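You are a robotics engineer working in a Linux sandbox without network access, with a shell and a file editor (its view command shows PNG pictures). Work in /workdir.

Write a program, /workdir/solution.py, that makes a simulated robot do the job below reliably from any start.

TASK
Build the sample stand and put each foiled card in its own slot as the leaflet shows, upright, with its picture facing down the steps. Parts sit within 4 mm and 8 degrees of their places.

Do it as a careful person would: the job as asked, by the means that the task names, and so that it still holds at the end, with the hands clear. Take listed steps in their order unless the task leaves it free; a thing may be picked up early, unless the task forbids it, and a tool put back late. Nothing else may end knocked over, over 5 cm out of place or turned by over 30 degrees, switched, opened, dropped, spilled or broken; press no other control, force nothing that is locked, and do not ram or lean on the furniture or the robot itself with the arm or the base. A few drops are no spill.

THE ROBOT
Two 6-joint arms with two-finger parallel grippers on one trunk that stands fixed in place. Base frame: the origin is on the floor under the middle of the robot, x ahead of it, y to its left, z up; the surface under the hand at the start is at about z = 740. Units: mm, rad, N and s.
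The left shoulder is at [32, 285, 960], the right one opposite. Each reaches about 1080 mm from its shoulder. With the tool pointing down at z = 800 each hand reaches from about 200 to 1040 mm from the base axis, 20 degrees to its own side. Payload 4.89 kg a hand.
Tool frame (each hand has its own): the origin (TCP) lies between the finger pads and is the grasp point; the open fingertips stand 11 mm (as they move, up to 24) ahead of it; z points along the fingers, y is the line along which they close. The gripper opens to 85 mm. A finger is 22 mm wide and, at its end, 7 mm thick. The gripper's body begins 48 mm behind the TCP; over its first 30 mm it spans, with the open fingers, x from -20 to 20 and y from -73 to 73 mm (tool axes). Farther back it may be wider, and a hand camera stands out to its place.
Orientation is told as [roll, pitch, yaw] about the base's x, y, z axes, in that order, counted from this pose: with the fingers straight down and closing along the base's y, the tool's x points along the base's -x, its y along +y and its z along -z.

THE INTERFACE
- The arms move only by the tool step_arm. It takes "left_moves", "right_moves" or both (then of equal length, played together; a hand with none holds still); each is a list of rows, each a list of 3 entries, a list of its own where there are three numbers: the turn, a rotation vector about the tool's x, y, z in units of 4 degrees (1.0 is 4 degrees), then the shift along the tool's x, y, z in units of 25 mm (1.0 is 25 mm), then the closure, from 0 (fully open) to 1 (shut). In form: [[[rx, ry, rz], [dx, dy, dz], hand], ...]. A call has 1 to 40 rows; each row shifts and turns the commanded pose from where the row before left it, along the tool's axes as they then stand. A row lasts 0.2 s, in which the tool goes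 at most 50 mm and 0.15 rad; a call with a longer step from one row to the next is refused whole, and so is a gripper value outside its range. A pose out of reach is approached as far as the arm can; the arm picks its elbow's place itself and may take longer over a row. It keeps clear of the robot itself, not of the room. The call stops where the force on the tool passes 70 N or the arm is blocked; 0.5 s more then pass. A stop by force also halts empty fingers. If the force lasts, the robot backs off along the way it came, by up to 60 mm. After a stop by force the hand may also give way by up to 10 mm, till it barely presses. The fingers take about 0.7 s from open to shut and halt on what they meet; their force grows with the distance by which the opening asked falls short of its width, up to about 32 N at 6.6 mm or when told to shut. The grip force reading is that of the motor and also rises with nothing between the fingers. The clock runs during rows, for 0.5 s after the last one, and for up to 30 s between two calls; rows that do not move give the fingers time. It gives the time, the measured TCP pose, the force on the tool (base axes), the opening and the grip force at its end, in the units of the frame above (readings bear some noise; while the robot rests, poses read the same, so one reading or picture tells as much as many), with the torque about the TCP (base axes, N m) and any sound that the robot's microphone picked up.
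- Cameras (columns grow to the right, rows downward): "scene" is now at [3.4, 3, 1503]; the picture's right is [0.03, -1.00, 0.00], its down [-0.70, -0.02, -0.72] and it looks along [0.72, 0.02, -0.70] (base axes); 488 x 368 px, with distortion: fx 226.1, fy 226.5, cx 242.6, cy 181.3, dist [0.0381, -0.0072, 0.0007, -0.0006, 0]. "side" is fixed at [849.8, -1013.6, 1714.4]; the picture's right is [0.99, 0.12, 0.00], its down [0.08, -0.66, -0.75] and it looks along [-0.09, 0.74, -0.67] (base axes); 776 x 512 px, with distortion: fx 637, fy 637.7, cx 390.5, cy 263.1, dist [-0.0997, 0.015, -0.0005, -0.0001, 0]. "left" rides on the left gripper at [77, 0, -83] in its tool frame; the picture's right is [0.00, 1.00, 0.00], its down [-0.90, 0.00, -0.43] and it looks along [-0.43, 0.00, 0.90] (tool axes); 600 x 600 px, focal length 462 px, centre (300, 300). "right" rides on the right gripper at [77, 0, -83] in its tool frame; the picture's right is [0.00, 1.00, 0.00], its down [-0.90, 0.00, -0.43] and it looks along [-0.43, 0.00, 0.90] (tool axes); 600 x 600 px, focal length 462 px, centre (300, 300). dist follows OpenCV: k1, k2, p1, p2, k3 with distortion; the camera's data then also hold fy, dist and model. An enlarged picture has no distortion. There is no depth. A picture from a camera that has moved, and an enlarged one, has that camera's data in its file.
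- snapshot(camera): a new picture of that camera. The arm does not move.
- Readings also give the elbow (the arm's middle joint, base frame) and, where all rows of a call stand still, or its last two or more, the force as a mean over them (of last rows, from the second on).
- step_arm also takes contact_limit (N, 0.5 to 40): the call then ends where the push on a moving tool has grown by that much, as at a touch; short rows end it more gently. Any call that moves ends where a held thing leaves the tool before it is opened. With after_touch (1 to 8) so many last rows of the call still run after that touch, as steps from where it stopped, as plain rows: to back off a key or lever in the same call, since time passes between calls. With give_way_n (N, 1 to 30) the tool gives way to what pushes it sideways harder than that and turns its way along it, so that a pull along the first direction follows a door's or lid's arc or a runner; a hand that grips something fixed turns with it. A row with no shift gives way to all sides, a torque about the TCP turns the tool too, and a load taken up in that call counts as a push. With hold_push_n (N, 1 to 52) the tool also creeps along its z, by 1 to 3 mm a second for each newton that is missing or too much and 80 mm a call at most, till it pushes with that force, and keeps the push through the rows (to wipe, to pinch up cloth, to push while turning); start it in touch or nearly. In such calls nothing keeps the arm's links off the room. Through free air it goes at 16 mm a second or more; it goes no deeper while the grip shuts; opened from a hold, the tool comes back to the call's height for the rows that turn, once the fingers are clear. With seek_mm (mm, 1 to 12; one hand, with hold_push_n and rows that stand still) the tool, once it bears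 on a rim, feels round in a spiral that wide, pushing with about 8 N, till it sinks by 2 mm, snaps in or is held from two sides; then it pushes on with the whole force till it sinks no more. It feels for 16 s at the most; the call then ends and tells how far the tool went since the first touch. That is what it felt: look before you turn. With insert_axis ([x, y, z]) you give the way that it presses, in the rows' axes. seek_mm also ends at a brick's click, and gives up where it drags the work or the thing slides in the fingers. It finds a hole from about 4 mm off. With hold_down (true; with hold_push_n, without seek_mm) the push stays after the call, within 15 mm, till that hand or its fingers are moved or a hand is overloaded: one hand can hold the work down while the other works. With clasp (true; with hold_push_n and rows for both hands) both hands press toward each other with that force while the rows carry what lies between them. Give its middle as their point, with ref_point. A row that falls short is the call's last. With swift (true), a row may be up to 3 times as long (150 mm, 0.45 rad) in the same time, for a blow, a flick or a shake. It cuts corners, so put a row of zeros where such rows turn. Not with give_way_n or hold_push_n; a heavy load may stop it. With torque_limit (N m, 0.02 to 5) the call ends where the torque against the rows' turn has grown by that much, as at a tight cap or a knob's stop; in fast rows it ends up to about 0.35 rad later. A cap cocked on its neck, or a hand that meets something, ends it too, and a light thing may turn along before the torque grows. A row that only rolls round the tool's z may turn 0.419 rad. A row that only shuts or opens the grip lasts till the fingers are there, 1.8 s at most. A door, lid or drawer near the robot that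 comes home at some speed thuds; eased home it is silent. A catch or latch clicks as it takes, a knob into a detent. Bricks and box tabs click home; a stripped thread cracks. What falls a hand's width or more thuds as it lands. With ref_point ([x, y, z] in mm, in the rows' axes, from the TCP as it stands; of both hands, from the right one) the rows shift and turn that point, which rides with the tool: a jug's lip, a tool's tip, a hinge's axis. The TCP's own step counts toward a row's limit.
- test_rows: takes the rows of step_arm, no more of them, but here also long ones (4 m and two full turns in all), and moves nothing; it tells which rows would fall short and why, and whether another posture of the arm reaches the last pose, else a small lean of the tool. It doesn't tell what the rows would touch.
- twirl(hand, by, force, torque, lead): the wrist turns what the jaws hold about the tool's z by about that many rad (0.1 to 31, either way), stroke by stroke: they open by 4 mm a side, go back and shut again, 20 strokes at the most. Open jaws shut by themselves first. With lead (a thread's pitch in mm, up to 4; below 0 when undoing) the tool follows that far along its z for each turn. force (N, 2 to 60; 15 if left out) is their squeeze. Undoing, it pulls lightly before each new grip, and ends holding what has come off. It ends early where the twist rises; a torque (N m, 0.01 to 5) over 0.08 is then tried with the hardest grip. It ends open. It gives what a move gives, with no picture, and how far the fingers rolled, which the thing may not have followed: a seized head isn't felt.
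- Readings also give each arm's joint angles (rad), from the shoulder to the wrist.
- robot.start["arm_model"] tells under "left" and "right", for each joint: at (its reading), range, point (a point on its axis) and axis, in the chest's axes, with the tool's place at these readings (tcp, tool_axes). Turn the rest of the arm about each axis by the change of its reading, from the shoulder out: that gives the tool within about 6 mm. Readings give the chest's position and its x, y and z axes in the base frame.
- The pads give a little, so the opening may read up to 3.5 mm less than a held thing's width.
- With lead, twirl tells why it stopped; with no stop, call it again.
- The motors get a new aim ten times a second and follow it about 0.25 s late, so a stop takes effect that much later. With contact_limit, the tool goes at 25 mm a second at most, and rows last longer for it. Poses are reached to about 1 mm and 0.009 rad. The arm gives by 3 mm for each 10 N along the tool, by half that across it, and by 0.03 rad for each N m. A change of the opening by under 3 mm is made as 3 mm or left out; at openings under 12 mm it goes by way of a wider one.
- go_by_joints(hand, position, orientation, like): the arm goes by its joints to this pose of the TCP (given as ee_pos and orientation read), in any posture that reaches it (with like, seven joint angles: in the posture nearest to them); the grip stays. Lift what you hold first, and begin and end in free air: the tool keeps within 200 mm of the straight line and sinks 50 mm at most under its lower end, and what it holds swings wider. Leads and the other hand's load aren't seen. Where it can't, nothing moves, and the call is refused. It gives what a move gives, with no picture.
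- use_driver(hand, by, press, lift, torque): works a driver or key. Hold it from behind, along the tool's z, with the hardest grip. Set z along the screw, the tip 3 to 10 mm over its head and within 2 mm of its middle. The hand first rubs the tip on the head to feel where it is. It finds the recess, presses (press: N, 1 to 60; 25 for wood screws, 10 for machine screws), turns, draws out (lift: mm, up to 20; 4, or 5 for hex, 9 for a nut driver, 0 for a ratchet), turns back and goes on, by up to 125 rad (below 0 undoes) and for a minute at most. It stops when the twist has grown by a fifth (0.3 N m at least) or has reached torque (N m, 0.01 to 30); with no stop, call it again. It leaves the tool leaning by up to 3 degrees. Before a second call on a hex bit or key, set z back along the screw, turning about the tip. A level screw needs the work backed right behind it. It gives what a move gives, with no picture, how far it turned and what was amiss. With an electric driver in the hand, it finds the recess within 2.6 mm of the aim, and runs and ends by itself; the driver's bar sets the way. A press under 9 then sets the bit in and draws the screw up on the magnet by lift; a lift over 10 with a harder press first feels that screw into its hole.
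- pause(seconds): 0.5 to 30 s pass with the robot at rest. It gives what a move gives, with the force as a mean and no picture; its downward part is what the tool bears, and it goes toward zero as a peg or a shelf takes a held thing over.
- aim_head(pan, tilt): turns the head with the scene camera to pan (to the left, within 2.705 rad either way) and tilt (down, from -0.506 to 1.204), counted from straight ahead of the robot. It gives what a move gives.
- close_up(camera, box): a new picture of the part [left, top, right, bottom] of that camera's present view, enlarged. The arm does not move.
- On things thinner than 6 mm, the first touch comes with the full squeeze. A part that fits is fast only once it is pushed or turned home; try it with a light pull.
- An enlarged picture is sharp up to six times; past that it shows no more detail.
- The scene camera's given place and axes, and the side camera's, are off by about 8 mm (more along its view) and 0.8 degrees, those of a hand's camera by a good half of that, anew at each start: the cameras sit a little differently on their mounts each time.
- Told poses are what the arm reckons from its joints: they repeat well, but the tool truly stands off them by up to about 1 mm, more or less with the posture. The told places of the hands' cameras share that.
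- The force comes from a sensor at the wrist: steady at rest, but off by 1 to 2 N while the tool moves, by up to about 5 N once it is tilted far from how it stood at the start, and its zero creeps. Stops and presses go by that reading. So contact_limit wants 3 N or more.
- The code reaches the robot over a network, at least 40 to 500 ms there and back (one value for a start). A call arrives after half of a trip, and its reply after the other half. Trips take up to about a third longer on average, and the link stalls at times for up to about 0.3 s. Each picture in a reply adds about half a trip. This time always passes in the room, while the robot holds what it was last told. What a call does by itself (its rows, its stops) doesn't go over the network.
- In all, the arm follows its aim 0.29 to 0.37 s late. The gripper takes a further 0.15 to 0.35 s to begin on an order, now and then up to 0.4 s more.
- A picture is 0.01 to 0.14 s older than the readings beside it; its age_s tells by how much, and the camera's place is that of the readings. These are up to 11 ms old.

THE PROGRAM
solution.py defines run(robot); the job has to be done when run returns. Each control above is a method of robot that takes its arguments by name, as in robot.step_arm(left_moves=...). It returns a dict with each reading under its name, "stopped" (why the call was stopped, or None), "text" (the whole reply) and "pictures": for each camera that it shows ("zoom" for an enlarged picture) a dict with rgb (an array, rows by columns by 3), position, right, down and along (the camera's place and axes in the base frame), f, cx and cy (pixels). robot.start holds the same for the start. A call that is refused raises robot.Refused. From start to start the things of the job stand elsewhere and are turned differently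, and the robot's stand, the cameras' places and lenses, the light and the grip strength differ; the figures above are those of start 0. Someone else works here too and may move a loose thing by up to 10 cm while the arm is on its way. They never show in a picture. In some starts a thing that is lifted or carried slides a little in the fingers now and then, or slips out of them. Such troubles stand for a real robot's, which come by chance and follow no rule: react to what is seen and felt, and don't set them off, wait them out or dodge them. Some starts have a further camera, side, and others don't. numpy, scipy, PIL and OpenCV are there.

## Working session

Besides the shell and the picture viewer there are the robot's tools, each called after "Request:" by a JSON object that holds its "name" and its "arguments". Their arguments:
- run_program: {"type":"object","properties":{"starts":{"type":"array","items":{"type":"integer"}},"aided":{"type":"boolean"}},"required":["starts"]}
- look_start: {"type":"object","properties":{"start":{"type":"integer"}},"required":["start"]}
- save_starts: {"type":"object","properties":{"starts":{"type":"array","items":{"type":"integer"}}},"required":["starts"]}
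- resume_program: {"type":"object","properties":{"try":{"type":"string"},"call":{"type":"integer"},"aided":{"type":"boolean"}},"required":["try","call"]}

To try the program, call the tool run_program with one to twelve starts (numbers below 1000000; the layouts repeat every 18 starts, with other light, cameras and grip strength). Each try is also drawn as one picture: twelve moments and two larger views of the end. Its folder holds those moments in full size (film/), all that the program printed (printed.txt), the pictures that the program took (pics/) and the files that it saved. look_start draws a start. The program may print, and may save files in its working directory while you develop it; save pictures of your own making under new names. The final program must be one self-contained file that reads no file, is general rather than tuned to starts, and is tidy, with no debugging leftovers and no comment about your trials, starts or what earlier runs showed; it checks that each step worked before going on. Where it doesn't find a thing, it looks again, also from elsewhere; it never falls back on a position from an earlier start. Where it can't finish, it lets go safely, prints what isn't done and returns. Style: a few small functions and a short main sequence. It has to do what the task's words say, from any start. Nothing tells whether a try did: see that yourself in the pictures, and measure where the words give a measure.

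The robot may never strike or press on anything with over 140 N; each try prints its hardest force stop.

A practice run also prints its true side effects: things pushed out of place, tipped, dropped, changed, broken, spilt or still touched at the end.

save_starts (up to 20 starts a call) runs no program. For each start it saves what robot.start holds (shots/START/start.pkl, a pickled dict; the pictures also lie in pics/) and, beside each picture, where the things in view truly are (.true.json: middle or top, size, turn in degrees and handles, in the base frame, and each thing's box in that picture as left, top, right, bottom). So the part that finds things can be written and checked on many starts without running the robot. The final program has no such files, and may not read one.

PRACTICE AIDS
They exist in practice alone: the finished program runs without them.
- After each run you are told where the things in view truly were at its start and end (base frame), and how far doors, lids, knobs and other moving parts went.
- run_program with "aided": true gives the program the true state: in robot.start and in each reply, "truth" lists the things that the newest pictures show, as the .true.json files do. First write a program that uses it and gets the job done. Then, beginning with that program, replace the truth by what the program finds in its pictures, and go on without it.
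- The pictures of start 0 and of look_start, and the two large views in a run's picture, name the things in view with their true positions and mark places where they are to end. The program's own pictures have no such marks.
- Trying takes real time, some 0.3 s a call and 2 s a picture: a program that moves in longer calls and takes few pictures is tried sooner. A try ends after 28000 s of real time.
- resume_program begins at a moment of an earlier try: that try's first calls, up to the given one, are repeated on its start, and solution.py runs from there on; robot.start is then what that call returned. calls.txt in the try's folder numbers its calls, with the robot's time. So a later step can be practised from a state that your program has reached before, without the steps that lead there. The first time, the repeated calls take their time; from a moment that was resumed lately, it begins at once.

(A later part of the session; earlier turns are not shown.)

```bash
cd /workdir && sed -n 520,1010p core.py
```

```text
    """Above 0 where what is seen of a face follows a pattern, below 0 where it does not."""
    if seen.mean() < 0.3 or np.ptp(pattern[seen] * 1) * np.ptp(values[seen]) == 0:
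        return 0
    return (np.corrcoef(values[seen], pattern[seen])[0, 1] - 0.3) * seen.mean()


def likeness(views, card, things):
    """How well a card's face agrees with each colour, and with each motif over its underline."""
    x, z = np.meshgrid(np.arange(23, -24, -1), np.arange(71, 12, -1))
    colours, seen = face(views, card, things, np.stack([x, np.full(x.shape, 1.2), z], -1))
    if not seen.any():
        return Counter()
    foil = norm(colours - median_filter(colours, (21, 21, 1), mode="nearest"), axis=2)
    foil = gaussian_filter(np.minimum(foil, np.percentile(foil[seen], 93)), 1.2)
    radius, rise, line = np.hypot(x, z - 49.5), abs(z - 49.5), (abs(z - 19.5) < 2) & (abs(x) < 21)
    motifs = {"wreath": abs(radius - 14.5) < 3,
              "star": (radius < 6) | ((radius < 17) & (np.minimum(abs(x), rise) < 1.5)),
              "flower": (np.hypot(x, z - 57) < 8) | ((abs(x) < 9) & (abs(z - 35 - abs(x) / 2) < 2.5))}
    paper = np.median(colours[seen], axis=0)
    scores, blue = {name: agreement(foil, mask | line, seen) for name, mask in motifs.items()}, -3 * warmth(paper)
    return {**scores, "blue": blue, "cream": paper[0] - blue / 2, "black": 0.7 - paper[2] - blue / 2}


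def marks(views, part, things):
    """How well the views bear out a card's motif, or a rail's slots, on the side where they should be."""
    if part.shape is CARD:
        return likeness(views, part, things)[part.label[1]]
    x, y = np.meshgrid(np.arange(-90, 91, 2), np.arange(-7, 8))
    colours, seen = face(views, part, things, np.stack([x, y, np.full(x.shape, 18.2)], -1))
    return agreement(-colours.sum(2), abs(y) < 2, seen)


def twins(part):
    """A card or a rail in each of the poses that have the same outline."""
    middle = shift(*part.shape.middle)
    return [Thing(part.shape, part.pose @ middle @ flip @ inv(middle), label=part.label) for flip in FLIPS[part.shape]]


def rack_slots(board):
    return [board.pose @ shift(x, y, 12) @ turn(z=90) for x, y in RACK_SLOTS]


def turn_to_marks(views, part, things):
    """Of the poses with the same outline, gives a part the one that its marks speak for; in the rack, cards face front."""
    def likelihood(twin):
        racked = any(alike(twin.pose, slot, 6) for slot in rack_slots(things[0]))
        return marks(views, twin, things) + 0.3 * racked + 0.03 * twin.pose[2, 2] - 0.02 * twin.pose[0, 2]

    if part.shape in FLIPS:
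        part.pose = max(twins(part), key=likelihood).pose


def label_cards(views, cards, labels, things):
    """Shares the labels out among the cards so that they agree best with the faces, and with what was known."""
    table = []
    for card in cards:
        scores = [likeness(views, twin, things) for twin in (twins(card) if card.label else [card])]
        table.append([max(score[colour] + score[motif] for score in scores) + 0.1 * (card.label == (colour, motif))
                      for colour, motif in labels])
    for i, j in zip(*linear_sum_assignment(np.reshape(table, (len(cards), len(labels))), maximize=True)):
        cards[i].label = labels[j]


# ---------------------------------------------------------------- the robot

class Hand:
    """One arm with its gripper and camera."""

    def __init__(self, start, name):
        self.name, self.side = name, 1 if name == "left" else -1
        self.shoulder = np.add(start["arm_model"][name]["point"][0], start["chest position"])
        self.mount = Thing(None, HAND_CAMERA)
        self.home = shift(560, self.side * 430, TABLE_Z + 290) @ DOWN
        self.closure = 0.0
        self.read(start)

    def read(self, reply):
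        self.pose = shift(*reply[self.name + "_ee_pos"])
        self.pose[:3, :3] = Rotation.from_euler("xyz", reply[self.name + "_orientation"]).as_matrix() @ DOWN[:3, :3]
        self.opening = max(0.0, reply[self.name + "_gripper_width"])

    def posture(self, pose):
        """The reach that is left at a pose, and the angle of the last joint there."""
        wrist = pose[:3, 3] - 242 * pose[:3, 2] - self.shoulder
        bearing = np.radians(heading(wrist)) + self.side * np.arcsin(127 / max(norm(wrist[:2]), 127))
        axis = np.array([-np.sin(bearing), np.cos(bearing), 0])
        link = np.cross(pose[:3, 2], axis)
        link /= norm(link)
        spare = 817 - norm(np.cross(wrist - 100 * link, axis))
        return spare, np.degrees(np.arctan2(pose[:3, 1] @ link, -pose[:3, 0] @ link))

    def spare(self, pose):
        """The reach left at a pose, above it and behind it; none near the last joint's stop or the wall on the left."""
        spare, roll = self.posture(pose)
        near = (self.posture(each)[0] for each in (shift(z=LIFT) @ pose, pose @ shift(z=-55)))
        return min(spare, *near) if abs(roll) < 165 and apply(pose, (0, 0, -330))[1] < 530 else 0

    def strain(self, pose):
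        """The cost of working at a pose near the end of the arm's reach; endless if the wrist would lie too low."""
        spare = self.spare(pose) if pose[2, 2] < -0.64 else 0
        return max(0, 40 - spare) ** 2 / 30 if spare > 5 else np.inf

    def drawn_in(self, pose, margin=15):
        """The pose, moved toward the shoulder as far as it takes to reach it."""
        inward = self.shoulder[:2] - pose[:2, 3]
        for _ in range(60):
            if self.posture(pose)[0] > margin:
                break
            pose = shift(*5 * inward / norm(inward)) @ pose
        return pose

    def rows(self, poses, stride):
        """step_arm rows that lead from the present pose through the given ones."""
        rows, now = [], self.pose
        for goal in poses:
            spin, way = spin_of(inv(now) @ goal), goal[:3, 3] - now[:3, 3]
            count = int(max(norm(way) / stride, norm(spin) / 8)) + 1
            for _ in range(count):
                rows.append([(spin / count / 4).tolist(), (way @ now[:3, :3] / count / 25).tolist(), self.closure])
                now = shift(*way / count) @ now @ turn(*spin / count)
        return rows


class Bench:
    """The robot and what it knows of the things on the table."""

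    def __init__(self, robot):
        self.robot = robot
        self.left, self.right = self.hands = [Hand(robot.start, name) for name in ("left", "right")]
        self.head = np.eye(4)   # how the head's camera stands off its told pose
        self.board = self.plinth = None
        self.things = []
        self.built = {}   # the parts in the stand, by their place
        self.focus = np.array([800, 0])   # where a part was last handled or found
        self.surveys, self.surveyed = 0, False
        self.slides = []   # the places from which a card was slid
        self.misses = []   # the part's label and the tool's pose for each grip that failed

    def other(self, hand):
        return self.right if hand is self.left else self.left

    def nearest(self, point):
        """Both hands, first the one on a point's side."""
        return self.hands if point[1] > 0 else self.hands[::-1]

    def loose(self, *shapes):
        return [t for t in self.things if t.shape in shapes and t not in self.built.values()]

    def todo(self):
        return [place for place in PLACES if place not in self.built]

    def missed(self, tool):
        return any(alike(tool, earlier, 12) for _, earlier in self.misses)

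    def step(self, hand, rows, **options):
        """Plays rows and returns why they were stopped, if they were."""
        for first in range(0, len(rows), 40):
            reply = self.robot.step_arm(**{hand.name + "_moves": rows[first:first + 40]}, **options)
            for each in self.hands:
                each.read(reply)
            if reply["stopped"]:
                return reply["stopped"]
        return None

    def move(self, hand, *poses, stride=40):
        stopped = self.step(hand, hand.rows(poses, stride) + [[[0, 0, 0], [0, 0, 0], hand.closure]])
        if stopped:
            raise Trouble(f"the {hand.name} hand was stopped: {stopped}")

    def feel(self, hand, pose, stride):
        """Goes toward a pose in short rows until it touches something; returns the distance left."""
        self.step(hand, hand.rows([pose], stride), contact_limit=TOUCH)
        return apart(hand.pose, pose)[0]

    def seek(self, hand):
        """Presses the held part lightly on a rim and feels round until it sinks in."""
        self.step(hand, [[[0, 0, 0], [0, 0, 0], hand.closure]] * 3, hold_push_n=8, seek_mm=1.5,
                  insert_axis=(-hand.pose[2, :3]).tolist())

    def grip(self, hand, opening):
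        hand.closure = float(np.clip(1 - opening / 85, 0, 1))
        self.step(hand, [[[0, 0, 0], [0, 0, 0], hand.closure]] * 2)

    def look(self, hand):
        return View(self.robot.snapshot(camera=hand.name)["pictures"][hand.name], hand.pose, hand.mount, self.hands)

    def watch(self, point, width):
        """An enlarged picture from the head of a field about this wide round a point."""
        scene = self.robot.start["pictures"]["scene"]
        camera = shift(*scene["position"])
        camera[:3, :3] = Rotation.from_matrix(np.c_[scene["right"], scene["down"], scene["along"]]).as_matrix()
        view = View(scene, camera, Thing(None, self.head), self.hands)
        size = np.array(scene["rgb"].shape[1::-1])
        field = size * np.clip(width / norm(point - camera[:3, 3]) * view.focal / size[0], 1 / 6, 1)
        corner = np.clip(view.project(point) - field / 2, 0, size - field)
        reply = self.robot.close_up(camera="scene", box=np.rint([*corner, *corner + field]).astype(int).tolist())
        return View(reply["pictures"]["zoom"], camera, view.mount, self.hands)

    def obstacles(self, skip, hands=()):
        placed = [(t.world(), t.shape.boxes) for t in self.things if t not in skip]
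        return solids(placed + [(hand.pose, gripper_boxes(hand.opening)) for hand in hands] + [(np.eye(4), TABLE)])


# ---------------------------------------------------------------- moving about

def paths(hand, start, goal):
    """Ways between two poses, lowest first: up, across while turning about the vertical, and down."""
    swing = (heading(goal[:2, 1]) - heading(start[:2, 1]) + 180) % 360 - 180
    tilt = spin_of(inv(start) @ turn(z=-swing) @ goal)
    wanted = hand.posture(start)[1] - hand.posture(goal)[1]
    swing = min((swing - 360, swing, swing + 360), key=lambda s: abs(s - wanted))
    for rise, bow in itertools.product((0, 20, 45, 75, 110), (0, 1, -1)):
        height = max(start[2, 3], goal[2, 3]) + rise
        count = int(max(norm(goal[:2, 3] - start[:2, 3]) / 30, abs(swing) / 7.5, norm(tilt) / 7.5)) + 1
        path = []
        for t in np.linspace(0, 1, count + 1):
            share = np.clip((t * (1 + abs(bow)) - (bow < 0), t * (1 + abs(bow)) - (bow > 0)), 0, 1)
            pose = turn(z=swing * t) @ start @ turn(*tilt * t)
            pose[:3, 3] = *start[:2, 3] + share * (goal[:2, 3] - start[:2, 3]), height
            path.append(hand.drawn_in(pose, min(12, hand.posture(start)[0] - 1, hand.posture(goal)[0] - 1)))
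        yield path + [goal]


def free(path, load, obstacles, margin):
    """Whether boxes that ride with the tool keep off the obstacles all along a path."""
    for a, b in zip(path, path[1:]):
        for t in np.linspace(1, 0, int(norm(b[:3, 3] - a[:3, 3]) / 20) + 1, endpoint=False):
            tool = shift(*(t - 1) * (b[:3, 3] - a[:3, 3])) @ b
            if gap(solids([(tool @ pose, boxes) for pose, boxes in load]), obstacles) < margin:
                return False
    return True


def route(hand, start, goal, load, obstacles, sag=0):
    """The first way that keeps clear, or as clear as its own ends are, with room for the load to sag on the way across."""
    ends = min(gap(solids([(end @ pose, boxes) for pose, boxes in load]), obstacles) for end in (start, goal))
    for path in paths(hand, start, goal):
        across = [shift(z=-sag) @ pose for pose in path[:-1]]
        if (all(abs(hand.posture(pose)[1]) < 173 for pose in path) and free(across[:1] + across, load, obstacles, 12)
                and all(free(leg, load, obstacles, min(ends - 1, 4)) for leg in ([start, path[0]], path[-2:]))):
            return path
    return None


def travel(bench, hand, goal, opening=None, sag=0):
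    """Takes a hand to a pose through free air, setting empty fingers to an opening on the way."""
    held = [t for t in bench.things if t.holder is hand]
    load = gripper(hand.opening, opening or hand.opening) + [(t.pose, t.shape.boxes) for t in held]
    path = route(hand, hand.pose, goal, load, bench.obstacles(held, [bench.other(hand)]), sag)
    if path is None:
        raise Trouble(f"no free way for the {hand.name} hand")
    if opening:
        hand.closure = max(0.0, 1 - opening / 85)
    bench.move(hand, *path)


def park(bench, *hands):
    for hand in hands:
        if apart(hand.pose, hand.home)[0] > 20:
            travel(bench, hand, hand.home)


def visit(bench, hand, base, stations):
    """Views from stations given as (x, y, z, yaw, lean) from a base, with the other hand out of the way."""
    park(bench, bench.other(hand))
    views = []
    for x, y, z, yaw, lean in stations:
        travel(bench, hand, hand.drawn_in(base @ shift(x, y, z) @ turn(z=yaw) @ turn(y=-lean) @ DOWN, 25), 85)
        views.append(bench.look(hand))
    return views


# ---------------------------------------------------------------- the stand

def supports(bench, place):
    """The things that the part at a place goes into; None for one that is not in the stand yet."""
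    shape, index = place[:2]
    if shape is CHEEK:
        return [bench.plinth]
    return [bench.built.get(under) for under in ([(CHEEK, 1), (CHEEK, -1)] if shape is RAIL else [(RAIL, index)])]


def seat(bench, place):
    """The pose of the part at a place, from where its supports were last seen."""
    (shape, index), under = place[:2], [thing.pose for thing in supports(bench, place)]
    if shape is CHEEK:
        return shift(*apply(under[0], (0, index * PEG_SPAN, 18 - GROOVE))) @ turn(z=heading(under[0][:2, 0]))
    if shape is CARD:
        ends = sorted(apply(under[0], [(-1, 0, 18), (1, 0, 18)]), key=lambda end: -end @ bench.plinth.pose[:3, 1])
        along = (1 - place[2]) * SLOT_PITCH
    else:
        ends, along = [apply(pose, (STEPS[index][0], 0, STEPS[index][1])) for pose in under], 0
    return shift(*np.mean(ends, 0)) @ turn(z=heading(ends[0] - ends[1])) @ shift(along, 0, -SLOT * (shape is CARD))


def seated(bench, place, part):
    """Whether a part sits in its place; a rail may do so either way round."""
    middle = shift(*part.shape.middle)
    error = inv(seat(bench, place) @ middle) @ part.pose @ middle
    angle = min(norm(spin_of(error @ turn(z=yaw))) for yaw in (0, 180 * (part.shape is RAIL)))
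    return (abs(error[:3, 3]) < (3.5, 5.5, 3.5)).all() and angle < 7


def wanted(place):
    return LEAFLET[place[1]][place[2]] if place[0] is CARD else None


def describe(place):
    if place[0] is CHEEK:
        return "left cheek" if place[1] > 0 else "right cheek"
    return " ".join([*(wanted(place) or ()), place[0].name, f"of step {place[1] + 1}"])


# ---------------------------------------------------------------- the survey

SURE = 0.73                             # the share of its edges that leaves no doubt about a find
MARKED = 0.08                           # the least by which marks() bears out a part's face
LYING = (8, 8, 0.5, 0.2, 0.2, 5)        # doubts along and about a thing's axes, for fit()
TUMBLED = (6, 6, 6, 8, 8, 8)
STANDING = (1.5, 1.5, 0.5, 0.4, 0.3, 0.5)
SLOTTED = (2, 2, 0.5, 1, 0.5, 1)
HELD = {CHEEK: (0.02, 0.1, 3, 0.2, 0.02, 0.1), RAIL: (3, 0.1, 3, 0.2, 3, 0.1), CARD: (3, 0.1, 3, 0.2, 3, 0.1)}
HEAD = (0.5, 0.5, 0.5, 0.15, 0.15, 0.05)
LEFT_STATIONS = [(-60, 200, 290, 0, -15), (-130, 310, 260, 0, 0)]   # over the board's half where the wood lies
LENGTHWISE = [shift(x) for x in (0, -13, 13)]   # starting poses for search()
SLID = [shift(x, 0, -z) for z in range(0, 56, 8) for x in (0, -9, 9)[:3 if z < 10 else 1]] + [turn(y=-8), turn(y=8)]


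def calibrate(bench, hand):
    """Looks at the plinth from three sides to find how the hand's camera really sits."""
    side = hand.side
    views = visit(bench, hand, bench.plinth.pose, [(-50, side * 120, 220, -side * 90, 0),
                                                   (-130, side * 40, 230, 0, 0), (-50, side * 40, 200, side * 90, -10)])
    plinth, pads = bench.plinth, Thing(OPEN_PADS, np.eye(4), hand)
    board = inv(plinth.pose) @ bench.board.pose
    hand.mount.pose = HAND_CAMERA
    loose = {plinth: (30, 30, 0.01, 0.02, 0.02, 4), hand.mount: (4, 4, 6, 0.6, 0.6, 0.6)}
    search(views, [plinth], loose, around(24), (20, 12, 6, 3))
    search(views, [plinth], loose, around(7), (6, 3, 1.5, 0))
    loose = {plinth: (3, 3, 1, 0.02, 0.02, 1), hand.mount: (2, 2, 2, 0.4, 0.4, 0.4)}
    if min(fit(views, [plinth, pads], loose, [pads], (4, 2, 1, 0)).values()) < 0.65:
        raise Trouble("the plinth was not recognised")
    bench.board.pose = plinth.pose @ board
    return views


def upright(bench, pose):
    """The pose of a part that stands level on the board at this place."""
    return shift(*pose[:2, 3], bench.board.pose[2, 3] + 12.5) @ turn(z=heading(pose[:2, 0]))


def level(bench, part):
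    distance, angle = apart(part.pose, upright(bench, part.pose))
    return distance < 3 and angle < 4


def identify(bench, views, shape, label, pose):
    """The part that fits the views best near a proposed pose, and its share."""
    part, rolls = Thing(shape, pose, label=label), [turn(x=a) for a in (0, 30, 60)]
    part.pivot, things = shift(*shape.middle), bench.things + [part]
    share = search(views, things, {part: TUMBLED}, rolls if shape is RAIL else rolls[:1], (12, 5, 2, 0))
    if share > 0.25:
        turn_to_marks(views, part, things)
        share = search(views, things, {part: TUMBLED}, LENGTHWISE)
    part.pivot = np.eye(4)
    if level(bench, part):
        part.pose = upright(bench, part.pose)
        share = fit(views, things, {part: LYING})[part]
    return part, min(share, SURE) if shape is CARD and marks(views, part, things) < MARKED else share


def overlaps(part, others):
    """Whether a part cuts through another of its kind, or is that one found once more."""
    return any(gap(solids([(part.pose, part.shape.boxes)]), solids([(t.pose, t.shape.boxes)])) < -5
               or norm(apply(part.pose, part.shape.middle) - apply(t.pose, t.shape.middle)) < 12 for t in others)


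def rests(bench, part):
    """Whether a part is at the board and touches something there."""
    middle = apply(inv(bench.board.pose) @ part.pose, part.shape.middle)
    return (abs(middle[:2]) < SURROUNDS).all() and gap(solids([(part.pose, part.shape.boxes)]), bench.obstacles([])) < 6


def lacking(bench):
    """The shape and the label of each part that is not known to be anywhere."""
    needed = Counter((place[0], wanted(place)) for place in PLACES)
    return list((needed - Counter((t.shape, t.label) for t in bench.things)).elements())


def find_part(bench, views, shape, label, least):
    """Adds the best find of a part of this kind to the known things, if the views bear out this share of it."""
    best = None
    for pose in proposals(views, bench.things, shape, label[0] if label else "wood")[:6]:
        part, share = identify(bench, views, shape, label, pose)
        if share > least and rests(bench, part) and not overlaps(part, [t for t in bench.things if t.shape is shape]):
            best, least = part, share
        if best and least > SURE:
            break
    if best:
        bench.things.append(best)
        bench.focus = best.pose[:2, 3]


def find_lacking(bench, views):
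    """Finds the parts that are plain to see first, since they help to tell what hides the others."""
    for least in (SURE, SURE, 0.55):
        for shape, label in lacking(bench)[::-1]:
            find_part(bench, views, shape, label, least)


def find_slotted(bench, views, least):
    """Adds the lacking cards that stand in a slot of the rack or of the stand, and tells the loose cards apart."""
    places, known = [place for place in bench.todo() if place[0] is CARD], bench.loose(CARD)
    poses = rack_slots(bench.board) + [seat(bench, place) for place in places if all(supports(bench, place))]
    cards = [Thing(CARD, pose) for pose in poses if len(known) < len(places)]
    cards = [card for card in cards if not overlaps(card, known)]
    shares = fit(views, bench.things + cards, dict.fromkeys(cards, SLOTTED), reaches=(6, 3, 1.5, 0))
    cards = [card for card in sorted(cards, key=shares.get, reverse=True) if shares[card] > least]
    bench.things += cards[:len(places) - len(known)]
    label_cards(views, bench.loose(CARD), [wanted(place) for place in places], bench.things)


def overview(bench):
    return bench.watch(np.array([830, 0, TABLE_Z]), 1150)


def rack_views(bench):
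    return visit(bench, bench.right, bench.board.pose, [(-20, -265, 220, 0, 0), (-130, -265, 210, 0, 0)])


def survey(bench):
    """Finds the board, the plinth and the parts, and how the cameras sit; a second attempt looks from elsewhere."""
    for hand in bench.hands:
        bench.move(hand, *next(paths(hand, hand.pose, hand.home)))
    whole, bench.things, bench.surveys = overview(bench), [], bench.surveys + 1
    first = [whole] if bench.surveys % 2 else visit(bench, bench.right, shift(z=TABLE_Z), [(620, -50, 500, 0, 0)])
    bench.board, bench.plinth = bench.things = find_board_and_plinth(first[0])
    fit(first, bench.things, dict.fromkeys(bench.things, (20, 20, 0.01, 0.01, 0.01, 4)), reaches=(25, 8, 3))
    left = calibrate(bench, bench.left)
    left += visit(bench, bench.left, bench.board.pose, LEFT_STATIONS)
    right, rack = calibrate(bench, bench.right), rack_views(bench)
    search(left + right + rack, bench.things, {bench.board: (20, 20, 3, 0.05, 0.05, 3)},
           [shift(y=y) for y in (0, -35, 35)], (25, 8, 3, 0))
    find_slotted(bench, rack, 0.45)
    if len(bench.loose(CARD)) < 6:
        raise Trouble("the rack of cards was not recognised")
    fit([whole], bench.things, {whole.mount: (8, 8, 8, 1, 1, 1)}, [bench.board, bench.plinth], (60, 15, 5))
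    find_lacking(bench, left + right + [whole])
    fit([whole], bench.things, {whole.mount: (3, 3, 3, 0.3, 0.3, 0.3)}, bench.things)
    bench.head, bench.surveyed = whole.mount.pose, True


def inspect(bench):
    """Looks at the stand from the front and strikes off the topmost parts that do not sit in their places."""
    views = visit(bench, bench.right, bench.plinth.pose, [(-150, -20, 250, 0, 25)])
    park(bench, *bench.hands)
    views.append(bench.watch(apply(bench.plinth.pose, (0, 0, 70)), 380))
    loose = {t: SLOTTED if t.shape is CARD else STANDING for t in (bench.plinth, *bench.built.values())}
    shares = fit(views, bench.things, {**loose, views[-1].mount: HEAD})
    bearing = [thing for place in bench.built for thing in supports(bench, place)]
    bench.built = {place: part for place, part in bench.built.items()
                   if part in bearing or shares[part] > 0.4 and seated(bench, place, part)}
    return views


def look_round(bench, point):
    """Views of a point on the board from several sides."""
    point = bench.board.pose[:2, 3] + np.clip(point - bench.board.pose[:2, 3], (-130, -290), (130, 290))
    stations = [(*apply(turn(z=yaw), (-110, 0, 230)), yaw, 15) for yaw in (-100, 0, 100)] + [(0, 0, 230, 0, -15)]
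    views = visit(bench, bench.nearest(point)[0], shift(*point, TABLE_Z + 12), stations)
    park(bench, *bench.hands)
    return views + [bench.watch(np.r_[point, TABLE_Z + 40], 450)]


def look_again(bench):
    """Checks the stand and the loose parts, and finds anew those that are not where they were."""
    views = inspect(bench)
    if any(place[0] is not CARD for place in bench.todo()):
        views += visit(bench, bench.left, bench.board.pose, LEFT_STATIONS + [(-40, 120, 280, -90, 0)])
    views += rack_views(bench) + look_round(bench, bench.focus) + [overview(bench)]
    shares = fit(views, bench.things, dict.fromkeys(bench.loose(CHEEK, RAIL, CARD), SLOTTED))
    bench.things = [t for t in bench.things if t not in shares or shares[t] > 0.65
                    or t.shape is CARD and shares[t] > 0.45 and marks(views, t, bench.things) > MARKED]
    find_lacking(bench, views)
    find_slotted(bench, views, 0.6)
    for part in bench.loose(RAIL, CARD):
        turn_to_marks(views, part, bench.things)


# ---------------------------------------------------------------- choosing a grip
```

```bash
cd /workdir && sed -n 1010,1515p core.py
```

```text
# For each shape its grips: how awkward it is, a frame whose y is the closing line, the places (x, z) in that frame
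# that the fingertips may reach down to, the best first, and how far the tool may lean.
GRIPS = {CHEEK: [(0, turn(), [(10, 24)], 45), (100, turn(), [(10, 24), (48, 10), (48, 55), (-45, 10)], 180),
                 (100, shift(44) @ turn(z=90), [(-3, 58), (3, 58)], 180),
                 *((100, shift(z=28) @ turn(x=roll), [(-17, -3)], 45) for roll in (90, -90))],
         RAIL: [(abs(roll), shift(z=9) @ turn(x=roll) @ shift(z=-9), [(x, 3) for x in (0, 30, -30, 60, -60, 100, -100)], 45)
                for roll in (0, 90, -90, 180)],
         CARD: [(0, turn(), [(0, z) for z in (19, 28, 38, 50, 58, 63)], 180),
                (20, turn(), [(x, z) for z in (33, 8, 58) for x in (-18, 18)], 180)]}


SHUT = 0.5         # the opening with which the fingertips drag a card
SCOOP_PITCH = 25   # how steeply the tool points down to scoop up a lying card


def width(shape, hold):
    """How wide a shape is between the pads of a tool at this pose in its frame."""
    x, y, z = apply(inv(hold), shape.points).T
    return 2 * abs(y[(abs(x) < 11) & (z < 21)]).max(initial=shape.size.min() / 2)


def opening_for(shape, hold):
    return np.clip(width(shape, hold) + 9, 14, 85)


@functools.cache
def holds(shape, step=7.5):
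    """Tool poses in a shape's frame that hold it by two flat sides, each with how awkward it is, the best first."""
    found = []
    for base, grip, places, most in GRIPS[shape]:
        for (x, z), lean, yaw in itertools.product(places, np.arange(-most, most + 1, step), (0, 180)):
            tips = grip @ shift(x, 0, z + 10 * abs(np.sin(np.radians(lean)))) @ turn(z=yaw) @ turn(y=-lean) @ DOWN
            hold = tips @ shift(z=-fingertip(min(width(shape, tips @ shift(z=-21)), 85)))
            if gap(solids([(hold, gripper_boxes(opening_for(shape, hold)))]), solids([(turn(), shape.boxes)])) > 1.5:
                found.append((base + norm(np.subtract((x, z), places[0])) ** 2 / 150 + max(lean, -2 * lean) / 3, hold))
    return sorted(found, key=lambda each: each[0])


def resting(part):
    """The poses that a part may be gripped as: a rail may be reversed, and rolls square in the closing fingers."""
    if part.shape is not RAIL:
        return [(0, part.pose)]
    return [(2 * abs(roll), shift(z=abs(roll) / 3.3) @ part.pose @ turn(z=yaw) @ shift(z=9) @ turn(x=roll) @ shift(z=-9))
            for yaw in (0, 180) for roll in range(-40, 41, 10)]


def liftable(shape, pose, others):
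    """Whether nothing lies on a part at this pose."""
    return all(gap(solids([(shift(z=z) @ pose, shape.boxes)]), others) > -2 for z in (14, 25, LIFT))


def room(shape, pose, tool, others, margin=1):
    """Whether the fingers can open and close round a part at a pose without meeting anything else."""
    hold = inv(pose) @ tool
    return free([tool, tool], gripper(width(shape, hold), opening_for(shape, hold)), others, margin)


def can_set(shape, goal, hand, hold, others, margin=1):
    return hand.strain(goal @ hold) < np.inf and room(shape, goal, goal @ hold, others, margin)


def picks(bench, part, goal=None):
    """The hand, the hold and the tool's pose for each way to grip a part and take it to a goal, the easiest first."""
    options, poses, others = [], resting(part), bench.obstacles([part])
    for (cost, hold), hand in itertools.product(holds(part.shape), bench.hands):
        at_goal = 0 if goal is None else hand.strain(goal @ hold)
        for extra, pose in poses if at_goal < np.inf else ():
            options.append((cost + extra + max(at_goal, hand.strain(pose @ hold)), hand, hold, pose @ hold))
    for cost, hand, hold, tool in sorted((option for option in options if option[0] < np.inf), key=lambda each: each[0]):
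        load = gripper(width(part.shape, hold)) + [(inv(hold), part.shape.boxes)]
        if not bench.missed(tool) and room(part.shape, part.pose, tool, others) and (goal is None or (
                can_set(part.shape, goal, hand, hold, others)
                and route(hand, shift(z=LIFT) @ tool, shift(z=LIFT) @ goal @ hold, load, others, SAG[part.shape]))):
            yield cost, hand, hold, tool


def meeting(bench, shape, first, second, slack=0):
    """A pose of a part in front of the stand at which the two hands can have these holds on it at once, if any."""
    if first[0] is second[0] or abs(first[1][:3, 2] @ second[1][:3, 2]) > 0.55 + 0.1 * slack:
        return None
    left, right = (dict([first[:2], second[:2]])[hand] for hand in bench.hands)
    if gap(*(solids([(hold, gripper_boxes(opening_for(shape, hold)))]) for hold in (left, right))) < 3 - 2.5 * slack:
        return None
    between = frame((left + right)[:3, 3] / 2, (right - left)[:3, 2], -(left + right)[:3, 2])
    for yaw in (0, 30, -30):
        pose = shift(bench.plinth.pose[0, 3] - 120, 0, TABLE_Z + 230) @ turn(z=yaw) @ inv(between)
        if min(bench.left.spare(pose @ left), bench.right.spare(pose @ right)) > 30:
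            return pose
    return None


def relay(bench, part, starts, goal):
    """The shortest chain of hands and holds from one of the starts, through hand-overs, to one that suits a goal."""
    shape, others, chains = part.shape, bench.obstacles([part]), [[start] for start in starts]
    ends = [(hand, hold) for _, hold in holds(shape) for hand in bench.hands if can_set(shape, goal, hand, hold, others)]
    for _ in range(3):
        for end, chain in itertools.product(ends, chains):
            if meeting(bench, shape, chain[-1], end) is not None:
                return chain + [end]
        longer = [next((chain + [(hand, hold)] for chain in chains if meeting(bench, shape, chain[-1], (hand, hold)) is not None), None)
                  for _, hold in holds(shape, 15) for hand in bench.hands]
        chains = [chain for chain in longer if chain]
    return None


def free_spots(bench, part):
    """Places on the board with room to set a part down."""
    others = solids([(t.pose, t.shape.boxes) for t in bench.things if t not in (part, bench.board)])
    for margin, y, yaw, x in itertools.product((22, 12), (220, 270, 170, 330, 245, 195, 295), (0, 60, 120), (-20, 30, -80, 80)):
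        spot = shift(x, y, 12) @ turn(z=yaw)
        if ((abs(apply(spot, part.shape.points)[:, :2]) < BOARD.size[:2] / 2).all()
                and gap(solids([(bench.board.pose @ spot, part.shape.boxes)]), others) > margin):
            yield bench.board.pose @ spot


def rim(lean):
    """In a card's frame, a tool at its edge that points at its middle, from the top or from this far round."""
    middle = shift(*CARD.middle) @ turn(y=lean)
    x, _, z = apply(inv(middle), CARD.points).T
    return middle @ shift(z=z[abs(x) < 11].max()) @ DOWN


def scoops(bench, card):
    """The hand, the hold and the tool's pose for each way to get one open finger under an edge of a lying card."""
    others, pads = bench.obstacles([card]), [(np.eye(4), gripper_boxes(85)[[4, 8]])]
    squarest = sorted(range(0, 360, 15), key=lambda lean: abs((lean + 45) % 90 - 45))
    for lean, yaw, hand in itertools.product(squarest, (0, 180), bench.nearest(card.pose[:, 3])):
        edge = card.pose @ rim(lean) @ turn(z=yaw)
        up, pitch = np.sign(edge[2, 1]), SCOOP_PITCH + np.degrees(np.arcsin(edge[2, 2]))
        tool = edge @ turn(x=up * pitch) @ shift(0, up * 40, -4)
        way = [tool @ shift(z=-APPROACH[CARD] - 20), tool, shift(*8 * tool[:2, 2]) @ tool]
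        if (abs(edge[2, 1]) > 0.85 and tool[0, 2] > 0.7 and hand.spare(tool) > 30 and not bench.missed(tool)
                and free(way, pads, others, -1) and free([shift(z=12) @ pose for pose in way], gripper(85, 2), others, 1)):
            yield hand, rim(lean) @ turn(z=yaw), tool


def drags(bench, card):
    """The hand, opening, way and push for each means to drag a lying card to the rack's or the board's front."""
    others, board, middle = bench.obstacles([card]), bench.board.pose, apply(card.pose, CARD.middle)
    _, y, z = apply(inv(board), middle)
    front, lanes, lying = -152, (y, y - 50, y + 50), card.pose
    now = shift(*middle) @ turn(z=heading(card.pose[:2, 2]))
    spots = [(0, 0), (25, 0), (-25, 0), (0, 16), (0, -16)]
    on_rack = [spot for spot in spots if (abs(apply(inv(board) @ now, (*spot, 0))[:2] - RACK) < (128, 83)).all()]
    if on_rack:   # pressed there, it lies flat on the rack even if it hangs over the edge
        now, z = shift(z=25 - z) @ now, 25
        front, lanes, lying = -117, (-265, -300, -230), now @ frame((-37.5, 0, 0), (0, 0, 1), (1, 0, 0))
    for spot, yaw, lane, hand in itertools.product(on_rack or spots, (0, 90, -90), lanes, bench.nearest(middle)):
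        start = shift(*apply(now, (*spot, fingertip(SHUT) + 2))) @ turn(z=yaw) @ DOWN
        goal = shift(*apply(board, (front + norm(spot), lane, z)) - now[:3, 3]) @ start
        load = gripper(SHUT) + [(inv(start) @ shift(z=2) @ lying, CARD.boxes)]
        if abs(lane) < 335 and min(hand.spare(start), hand.spare(goal)) > 10:
            for path in itertools.islice(paths(hand, start, goal), 3):
                if free(path, load, others, 0):
                    yield hand, SHUT, path, 16 if abs(lying[2, 1]) > 0.99 else 4


def pokes(bench, card):
    """The hand, opening, way and push for each means to poke a tilted card, high up, off what it leans on."""
    others, board, body = bench.obstacles([card]), bench.board.pose, [(card.pose, CARD.boxes)]
    downhill = card.pose[:2, 1] * np.sign(card.pose[2, 1]) / norm(card.pose[:2, 1])
    spots = [card.pose @ rim(lean) @ shift(along) for lean in (0, 90, -90, 180) for along in (0, 20, -20)]
    spots = sorted((spot for spot in spots if spot[:2, 2] @ downhill > -0.3), key=lambda spot: 12 * spot[0, 2] - spot[2, 3])
    for spot, length, drift in itertools.product(spots, (160, 130, 100, 70, 40, 25), (0.5, 0)):
        behind = shift(*spot[:2, 3], board[2, 3]) @ turn(z=heading(spot[:2, 2])) @ shift(-20)
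        way = behind[:2, 0] + drift * downhill
        push = shift(*length * way / norm(way))
        if not ((abs(apply(inv(board) @ push @ card.pose, CARD.middle)[:2]) < BOARD.size[:2] / 2 - 20).all()
                and free([np.eye(4), push], body, others, -2.5)):
            continue
        for lean, yaw, z, hand in itertools.product(
                (0, 25, -25, 35, -35), (0, 180, 90, -90), (15, 27, 33, spot[2, 3] - board[2, 3] - 5), bench.nearest(card.pose[:, 3])):
            opening, tips = 8 if yaw % 180 else 30, behind @ shift(z=z + abs(lean) / 5)
            start = tips @ turn(z=yaw) @ turn(y=lean) @ shift(z=fingertip(opening)) @ DOWN
            if (tips[2, 3] < spot[2, 3] + 2 and min(hand.spare(start), hand.spare(push @ start)) > 10
                    and free([start, start], gripper(opening), solids(body), 0)
                    and free([start, start, push @ start], gripper(opening), others, 1.5)):
                yield hand, opening, [start, push @ start], 0


# ---------------------------------------------------------------- picking and placing

def holding(hand, shape, hold):
    return -1.5 < hand.opening - width(shape, hold) < 3


def grasp(bench, part, hand, hold, tool):
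    """Brings the open fingers round a part and shuts them on it."""
    bench.move(hand, tool @ shift(z=-APPROACH[part.shape]), stride=15)
    if bench.feel(hand, tool, 3) > 3.5:
        raise Trouble(f"the fingers met something beside the {part.shape.name}")
    bench.grip(hand, 0)
    if not holding(hand, part.shape, hold):
        raise Trouble(f"the {part.shape.name} is not in the grip")
    error = inv(hand.pose) @ tool
    part.pose = part.grasped = shift(*error[:3, 3] * (1, 0, 1)) @ turn(y=spin_of(error)[1]) @ inv(hold)
    part.holder = hand


def pick(bench, part, hand, hold, tool):
    """Looks at a part from close by, grips it and lifts it."""
    park(bench, bench.other(hand))
    relative, bench.focus = inv(part.pose) @ tool, part.pose[:2, 3]
    travel(bench, hand, hand.drawn_in(tool @ shift(z=-APPROACH[part.shape] - 30), 5), opening_for(part.shape, relative))
    views = [bench.look(hand)]
    if (search(views, bench.things, {part: LYING}, LENGTHWISE) if level(bench, part) and part.shape is not CARD
            else fit(views, bench.things, {part: SLOTTED}, reaches=(1.5, 0))[part]) < SEEN[part.shape]:
        raise Trouble(f"the {part.shape.name} is not where it was")
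    bench.misses.append((part.label, tool))   # until the grip holds
    grasp(bench, part, hand, hold, part.pose @ relative)
    bench.misses.pop()
    part.origin = part.world()
    bench.move(hand, shift(z=LIFT) @ hand.pose, stride=8)


def scoop(bench, card, hand, hold, tool):
    """Slips the lower finger under a lying card's edge, tilts the card up on it, reaches further in and grips."""
    park(bench, bench.other(hand))
    travel(bench, hand, tool @ shift(z=-APPROACH[CARD]), 85)
    bench.misses.append((card.label, tool))   # until the grip holds
    bench.feel(hand, tool @ shift(z=-12), 5)
    if bench.feel(hand, tool @ shift(z=4), 0.8) > 8:
        raise Trouble("the finger did not get under the card")
    bench.feel(hand, shift(*4 * tool[:2, 2], 1.5) @ hand.pose, 1)
    bench.move(hand, shift(z=12) @ hand.pose, stride=2)
    bench.grip(hand, 24)
    bench.feel(hand, hand.pose @ shift(z=30), 2)
    bench.grip(hand, 0)
    if not holding(hand, CARD, hold):
        raise Trouble("the card is not in the grip")
    bench.misses.pop()
    card.origin, bench.focus = card.pose, card.pose[:2, 3]
    card.pose, card.grasped, card.holder = inv(hold), inv(hold), hand
    bench.move(hand, shift(z=LIFT) @ hand.pose, stride=8)


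def aloft(card):
    """Whether a card rests higher than it could on the rack or the plinth."""
    return apply(card.pose, CARD.points)[:, 2].min() > TABLE_Z + 40


def slide(bench, card):
    """Slides a card toward where it lies flat and can be scooped up; tells whether there was a way."""
    tilt, middle = np.degrees(np.arccos(abs(card.pose[2, 1]))), apply(card.pose, CARD.middle)
    ways = itertools.chain(pokes(bench, card) if 6 < tilt < 87 or aloft(card) else (),
                           drags(bench, card) if tilt < 45 and not aloft(card) else ())
    in_vain = sum(norm(middle - earlier) < 8 for earlier in bench.slides)
    ways = list(itertools.islice(ways, 1 + 12 * in_vain))   # another way for a card that did not budge
    if not ways or in_vain > 3 or len(bench.slides) > 24:
        return False
    hand, opening, path, push = ways[-1]
    bench.slides.append(middle)
    park(bench, bench.other(hand))
    travel(bench, hand, path[0] @ shift(z=-65), opening)
    bench.feel(hand, path[0] @ shift(z=-6), 4)
    press = {"hold_push_n": push} if bench.feel(hand, path[0] @ shift(z=10), 1) > 1.5 and push else {}
    path = [shift(*hand.pose[:3, 3] - path[0][:3, 3]) @ pose for pose in path]
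    bench.step(hand, hand.rows([hand.pose] * 4 + path, 6), contact_limit=6 + 1.5 * push, **press)
    card.pose = hand.pose @ inv(path[0]) @ card.pose
    bench.focus = card.pose[:2, 3]
    bench.step(hand, hand.rows([hand.pose @ shift(z=-12)], 4))
    bench.move(hand, hand.drawn_in(hand.pose @ shift(z=-55), 5), stride=12)
    look_again(bench)
    return True


def glance(bench, hand, part):
    return [bench.look(hand), bench.watch(part.world()[:3, 3], 330)]


def find_in_fingers(bench, part, views):
    """Finds how far a held part has slid or turned since it was gripped; tells whether it is seen there."""
    hand, part.pose = part.holder, part.grasped
    if not holding(hand, part.shape, inv(part.grasped)):
        raise Trouble(f"the {part.shape.name} has left the fingers")
    part.pivot = inv(part.world()) @ frame(apply(hand.pose, (0, 0, 14)), hand.pose[:3, 1], (0, 0, 1))
    for play in (0.1, 6):   # square between the pads, or else a little askew
        doubts = np.multiply(HELD[part.shape], (1, play) * 3)
        if search(views, bench.things, {part: doubts}, SLID, (8, 3, 0)) > SEEN_HELD[part.shape]:
            return True
        part.pose = part.grasped
    return fit(views, bench.things, {part: HELD[part.shape]}, reaches=(1, 0))[part] > 0.45   # or just as it was gripped


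def hand_over(bench, part, taker, hold):
    """Passes a held part to the other hand, unless it has slid too far for that hold."""
    giver, back = part.holder, shift(z=-APPROACH[part.shape] - 30)
    pose = meeting(bench, part.shape, (giver, inv(part.pose)), (taker, hold))
    travel(bench, giver, pose @ inv(part.pose))
    travel(bench, taker, pose @ hold @ back, opening_for(part.shape, hold))
    if not find_in_fingers(bench, part, [bench.look(taker)] + glance(bench, giver, part)):
        raise Trouble(f"the {part.shape.name} is not seen in the fingers")
    if meeting(bench, part.shape, (giver, inv(part.pose)), (taker, hold), slack=1) is not None:
        grasp(bench, part, taker, hold, part.world() @ hold)
        bench.grip(giver, giver.opening + 12)
        bench.move(giver, giver.pose @ back, stride=12)
    park(bench, bench.other(part.holder))


def pass_on(bench, part, goal):
    """Passes a held part from hand to hand until one holds it so that it can be set at a goal."""
    for count in range(8):
        now = part.holder, inv(part.pose)
        if can_set(part.shape, goal, *now, bench.obstacles([part]), margin=max(1 - count, -2)):
            return
        chain = relay(bench, part, [now], goal)
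        if not chain:
            break
        hand_over(bench, part, *chain[1])
    raise Trouble(f"the {part.shape.name} cannot be turned upright")


def fetch(bench, part, goals):
    """Gets a part into a hand that can set it at one of the goals, and returns that goal; None if there is no way."""
    for goal in goals:
        for way in picks(bench, part, goal):
            pick(bench, part, *way[1:])
            return goal
    starts = [way[1:] for way in itertools.islice(picks(bench, part), 30)]
    for goal in goals if starts else ():
        chain = relay(bench, part, starts, goal)
        if chain:
            pick(bench, part, *chain[0])
            pass_on(bench, part, goal)
            return goal
    for way in scoops(bench, part) if part.shape is CARD else ():
        scoop(bench, part, *way)
        pass_on(bench, part, goals[0])
        return goals[0]
    return None


def measure(bench, hand, part, place, earlier):
    """Fits the held part and its supports to new views and to the hand's earlier ones; returns the hand's views."""
    views = earlier + glance(bench, hand, part)
    stand = {**dict.fromkeys(supports(bench, place), STANDING), views[-1].mount: HEAD}
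    fit(views, bench.things, stand, reaches=(6, 2.5, 1))
    if not earlier and not find_in_fingers(bench, part, views):
        raise Trouble(f"the {part.shape.name} is not seen in the fingers")
    fit(views, bench.things, {part: HELD[part.shape], **stand}, reaches=(0.7, 0) if part.shape is CARD else (2, 0.7, 0))
    views[-2].outdated = part
    return views[:-1]


def nudged(hand, part, goal):
    """The tool's pose, whole millimetres and half degrees away as the arm moves, that sets the part best over a goal."""
    feet = [(x * min(part.shape.size[0] / 2, PEG_SPAN), 0, 0) for x in (-1, 1)]
    needed = np.rint(2 * spin_of(goal @ inv(part.world()))) / 2
    options = []
    for extra in itertools.product((0, -0.5, 0.5), repeat=3):
        tool = shift(*hand.pose[:3, 3]) @ turn(*needed + extra) @ shift(*-hand.pose[:3, 3]) @ hand.pose
        misses = apply(goal, feet) - apply(tool @ part.pose, feet)
        way = np.rint(misses.mean(0))
        options.append((abs(misses - way)[:, :2].max() + 0.2 * apart(tool @ part.pose, goal)[1], shift(*way) @ tool))
    return min(options, key=lambda option: option[0])[1]


def lower(bench, hand, part, goal):
    """Lowers the held part from just over its place; tells whether it went in rather than landing on the rim."""
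    for height in (6, 4, 2):
        bench.feel(hand, nudged(hand, part, shift(z=DEPTH[part.shape] + height) @ goal), 4)

    def sink(height, stride):
        return bench.feel(hand, shift(z=goal[2, 3] + height - part.world()[2, 3]) @ hand.pose, stride)

    if sink(DEPTH[part.shape] - 3, 0.5) < 1.6 and sink(-1, 0.8) < 3.5:
        return True
    if part.shape is CHEEK:
        bench.seek(hand)
    return part.shape is CHEEK and sink(-1, 0.8) < 3.5


def insert(bench, hand, part, place):
    """Measures and lowers until the held part is in its place, aiming a little to each side in later attempts."""
    def above(height):
        return shift(z=DEPTH[part.shape] + height) @ seat(bench, place) @ inv(part.pose)

    for aside in ((0, 0), (0, 0), (0, 0.6), (0, -0.6), (0.8, 0), (-0.8, 0)):
        back, sag = above(0)[:2, 0], SAG[part.shape]
        travel(bench, hand, hand.drawn_in(shift(*40 * back / norm(back)) @ above(40 + sag / 2), 5), sag=sag)
        views = measure(bench, hand, part, place, [])
        travel(bench, hand, above(22))
        bench.feel(hand, above(8), 4)
        measure(bench, hand, part, place, views)
        if lower(bench, hand, part, seat(bench, place) @ shift(*aside)):
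            return
        bench.move(hand, shift(z=25) @ hand.pose, stride=5)
    raise Trouble(f"the {part.shape.name} does not go into its place")


def let_go(bench, hand, part):
    opening = opening_for(part.shape, inv(part.grasped))
    part.pose, part.holder, part.pivot = part.world(), None, np.eye(4)
    bench.grip(hand, opening)
    bench.move(hand, hand.drawn_in(shift(z=65) @ hand.pose, 5), stride=12)


def set_down(bench, part, spot):
    """Lowers a held part at a spot until it touches, and lets go."""
    hand = part.holder
    travel(bench, hand, shift(z=LIFT + 15) @ spot @ inv(part.pose), sag=SAG[part.shape])
    find_in_fingers(bench, part, glance(bench, hand, part))
    for height in (22, 18, 15):
        bench.feel(hand, nudged(hand, part, shift(z=height) @ spot), 4)
    bench.feel(hand, shift(z=-24) @ hand.pose, 0.8)
    let_go(bench, hand, part)
    part.pose, bench.focus = spot, spot[:2, 3]


def put_away(bench, part):
    """Sets a held part down where it was picked up or, if the hand cannot, as it hangs on a free part of the board."""
    spot = part.origin
    if not can_set(part.shape, spot, part.holder, inv(part.pose), bench.obstacles([part])):
        points = apply(part.world(), part.shape.points)
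        place = next(free_spots(bench, part), spot)[:3, 3]
        spot = shift(*place - (*points.mean(0)[:2], points[:, 2].min())) @ part.world()
    set_down(bench, part, spot)


def seat_part(bench, part, place):
    """Puts a held part into its place, lets go and checks that it sits there."""
    hand = part.holder
    insert(bench, hand, part, place)
    let_go(bench, hand, part)
    views, bench.focus = glance(bench, hand, part), part.pose[:2, 3]
    loose = {**dict.fromkeys([part] + supports(bench, place), STANDING), views[-1].mount: HEAD}
    share = fit(views, bench.things, loose, reaches=(2.5, 1, 0))[part]
    turn_to_marks(views, part, bench.things)
    if share < 0.4 or not seated(bench, place, part):
        raise Trouble(f"the {describe(place)} does not sit right")
    if part.shape is not CHEEK and marks(views, part, bench.things) < MARKED:
        raise Trouble(f"the {describe(place)} does not show the right side")
    bench.built[place] = part


def fill(bench, place):
    """Takes the right part to a place; tells whether there was a way. Wood that lies badly is first set down better."""
    parts, goal = [part for part in bench.loose(place[0]) if part.label == wanted(place)], seat(bench, place)
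    for part in sorted(parts, key=lambda each: (level(bench, each), each.pose[0, 3])):
        if seated(bench, place, part):
            bench.built[place] = part
            return True
        if not all(liftable(part.shape, pose, bench.obstacles([part])) for pose in (part.pose, goal)):
            continue
        if part.shape is not CARD and not (level(bench, part) and next(picks(bench, part, goal), [np.inf])[0] < 45):
            spot = fetch(bench, part, list(itertools.islice(free_spots(bench, part), 8)))
            if spot is not None:
                set_down(bench, part, spot)
        if fetch(bench, part, [goal]) is not None:
            seat_part(bench, part, place)
            return True
        if part.shape is CARD and aloft(part) and slide(bench, part):   # off the stand, while there is room to
            return True
    return False


def retreat(bench):
    """Frees both hands and parks them."""
    for part in [t for t in bench.things if t.holder and not holding(t.holder, t.shape, inv(t.grasped))]:
        bench.focus = part.world()[:2, 3]
        part.pose, part.holder, part.pivot = part.origin, None, np.eye(4)
    held = [t for t in bench.things if t.holder]
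    for hand in bench.hands:
        if not any(t.holder is hand for t in held) and apart(hand.pose, hand.home)[0] > 20:
            if hand.closure == 1:
                bench.grip(hand, hand.opening + 10)
            bench.move(hand, hand.drawn_in(hand.pose @ shift(z=-70), 5), stride=12)
            park(bench, hand)
    for part in held:
        bench.move(part.holder, part.holder.drawn_in(shift(z=LIFT) @ part.holder.pose, 5), stride=8)
        put_away(bench, part)
    park(bench, *bench.hands)


def build(bench):
    """Fills the places in the leaflet's order, as far as the parts can be had, and checks the finished stand."""
    (look_again if bench.surveyed else survey)(bench)
    while todo := bench.todo():
        missed = Counter(label for label, _ in bench.misses)
        places = sorted((place for place in todo if place[0] is todo[0][0]), key=lambda place: missed[wanted(place)])
        cards = bench.loose(CARD) if todo[0][0] is CARD else []
        if not any(fill(bench, place) for place in places) and not any(slide(bench, card) for card in cards):
            raise Trouble(f"the {describe(todo[0])} is not in sight or out of reach")
    inspect(bench)
    if bench.todo():
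        raise Trouble(f"the {describe(bench.todo()[0])} is not in its place")


def run(robot):
    bench, setbacks = Bench(robot), []
    while setbacks.count(len(bench.built)) < 6 and len(setbacks) < 20:
        try:
            if setbacks:
                retreat(bench)
            build(bench)
            print("The stand is built and all nine cards are in their slots.")
            return
        except (Trouble, robot.Refused) as trouble:
            print(f"Setback: {trouble}.")
            setbacks.append(len(bench.built))
    try:
        retreat(bench)
    except (Trouble, robot.Refused) as trouble:
        print(f"The hands are not clear: {trouble}.")
    print("Not done:", ", ".join(describe(place) for place in bench.todo()))
```

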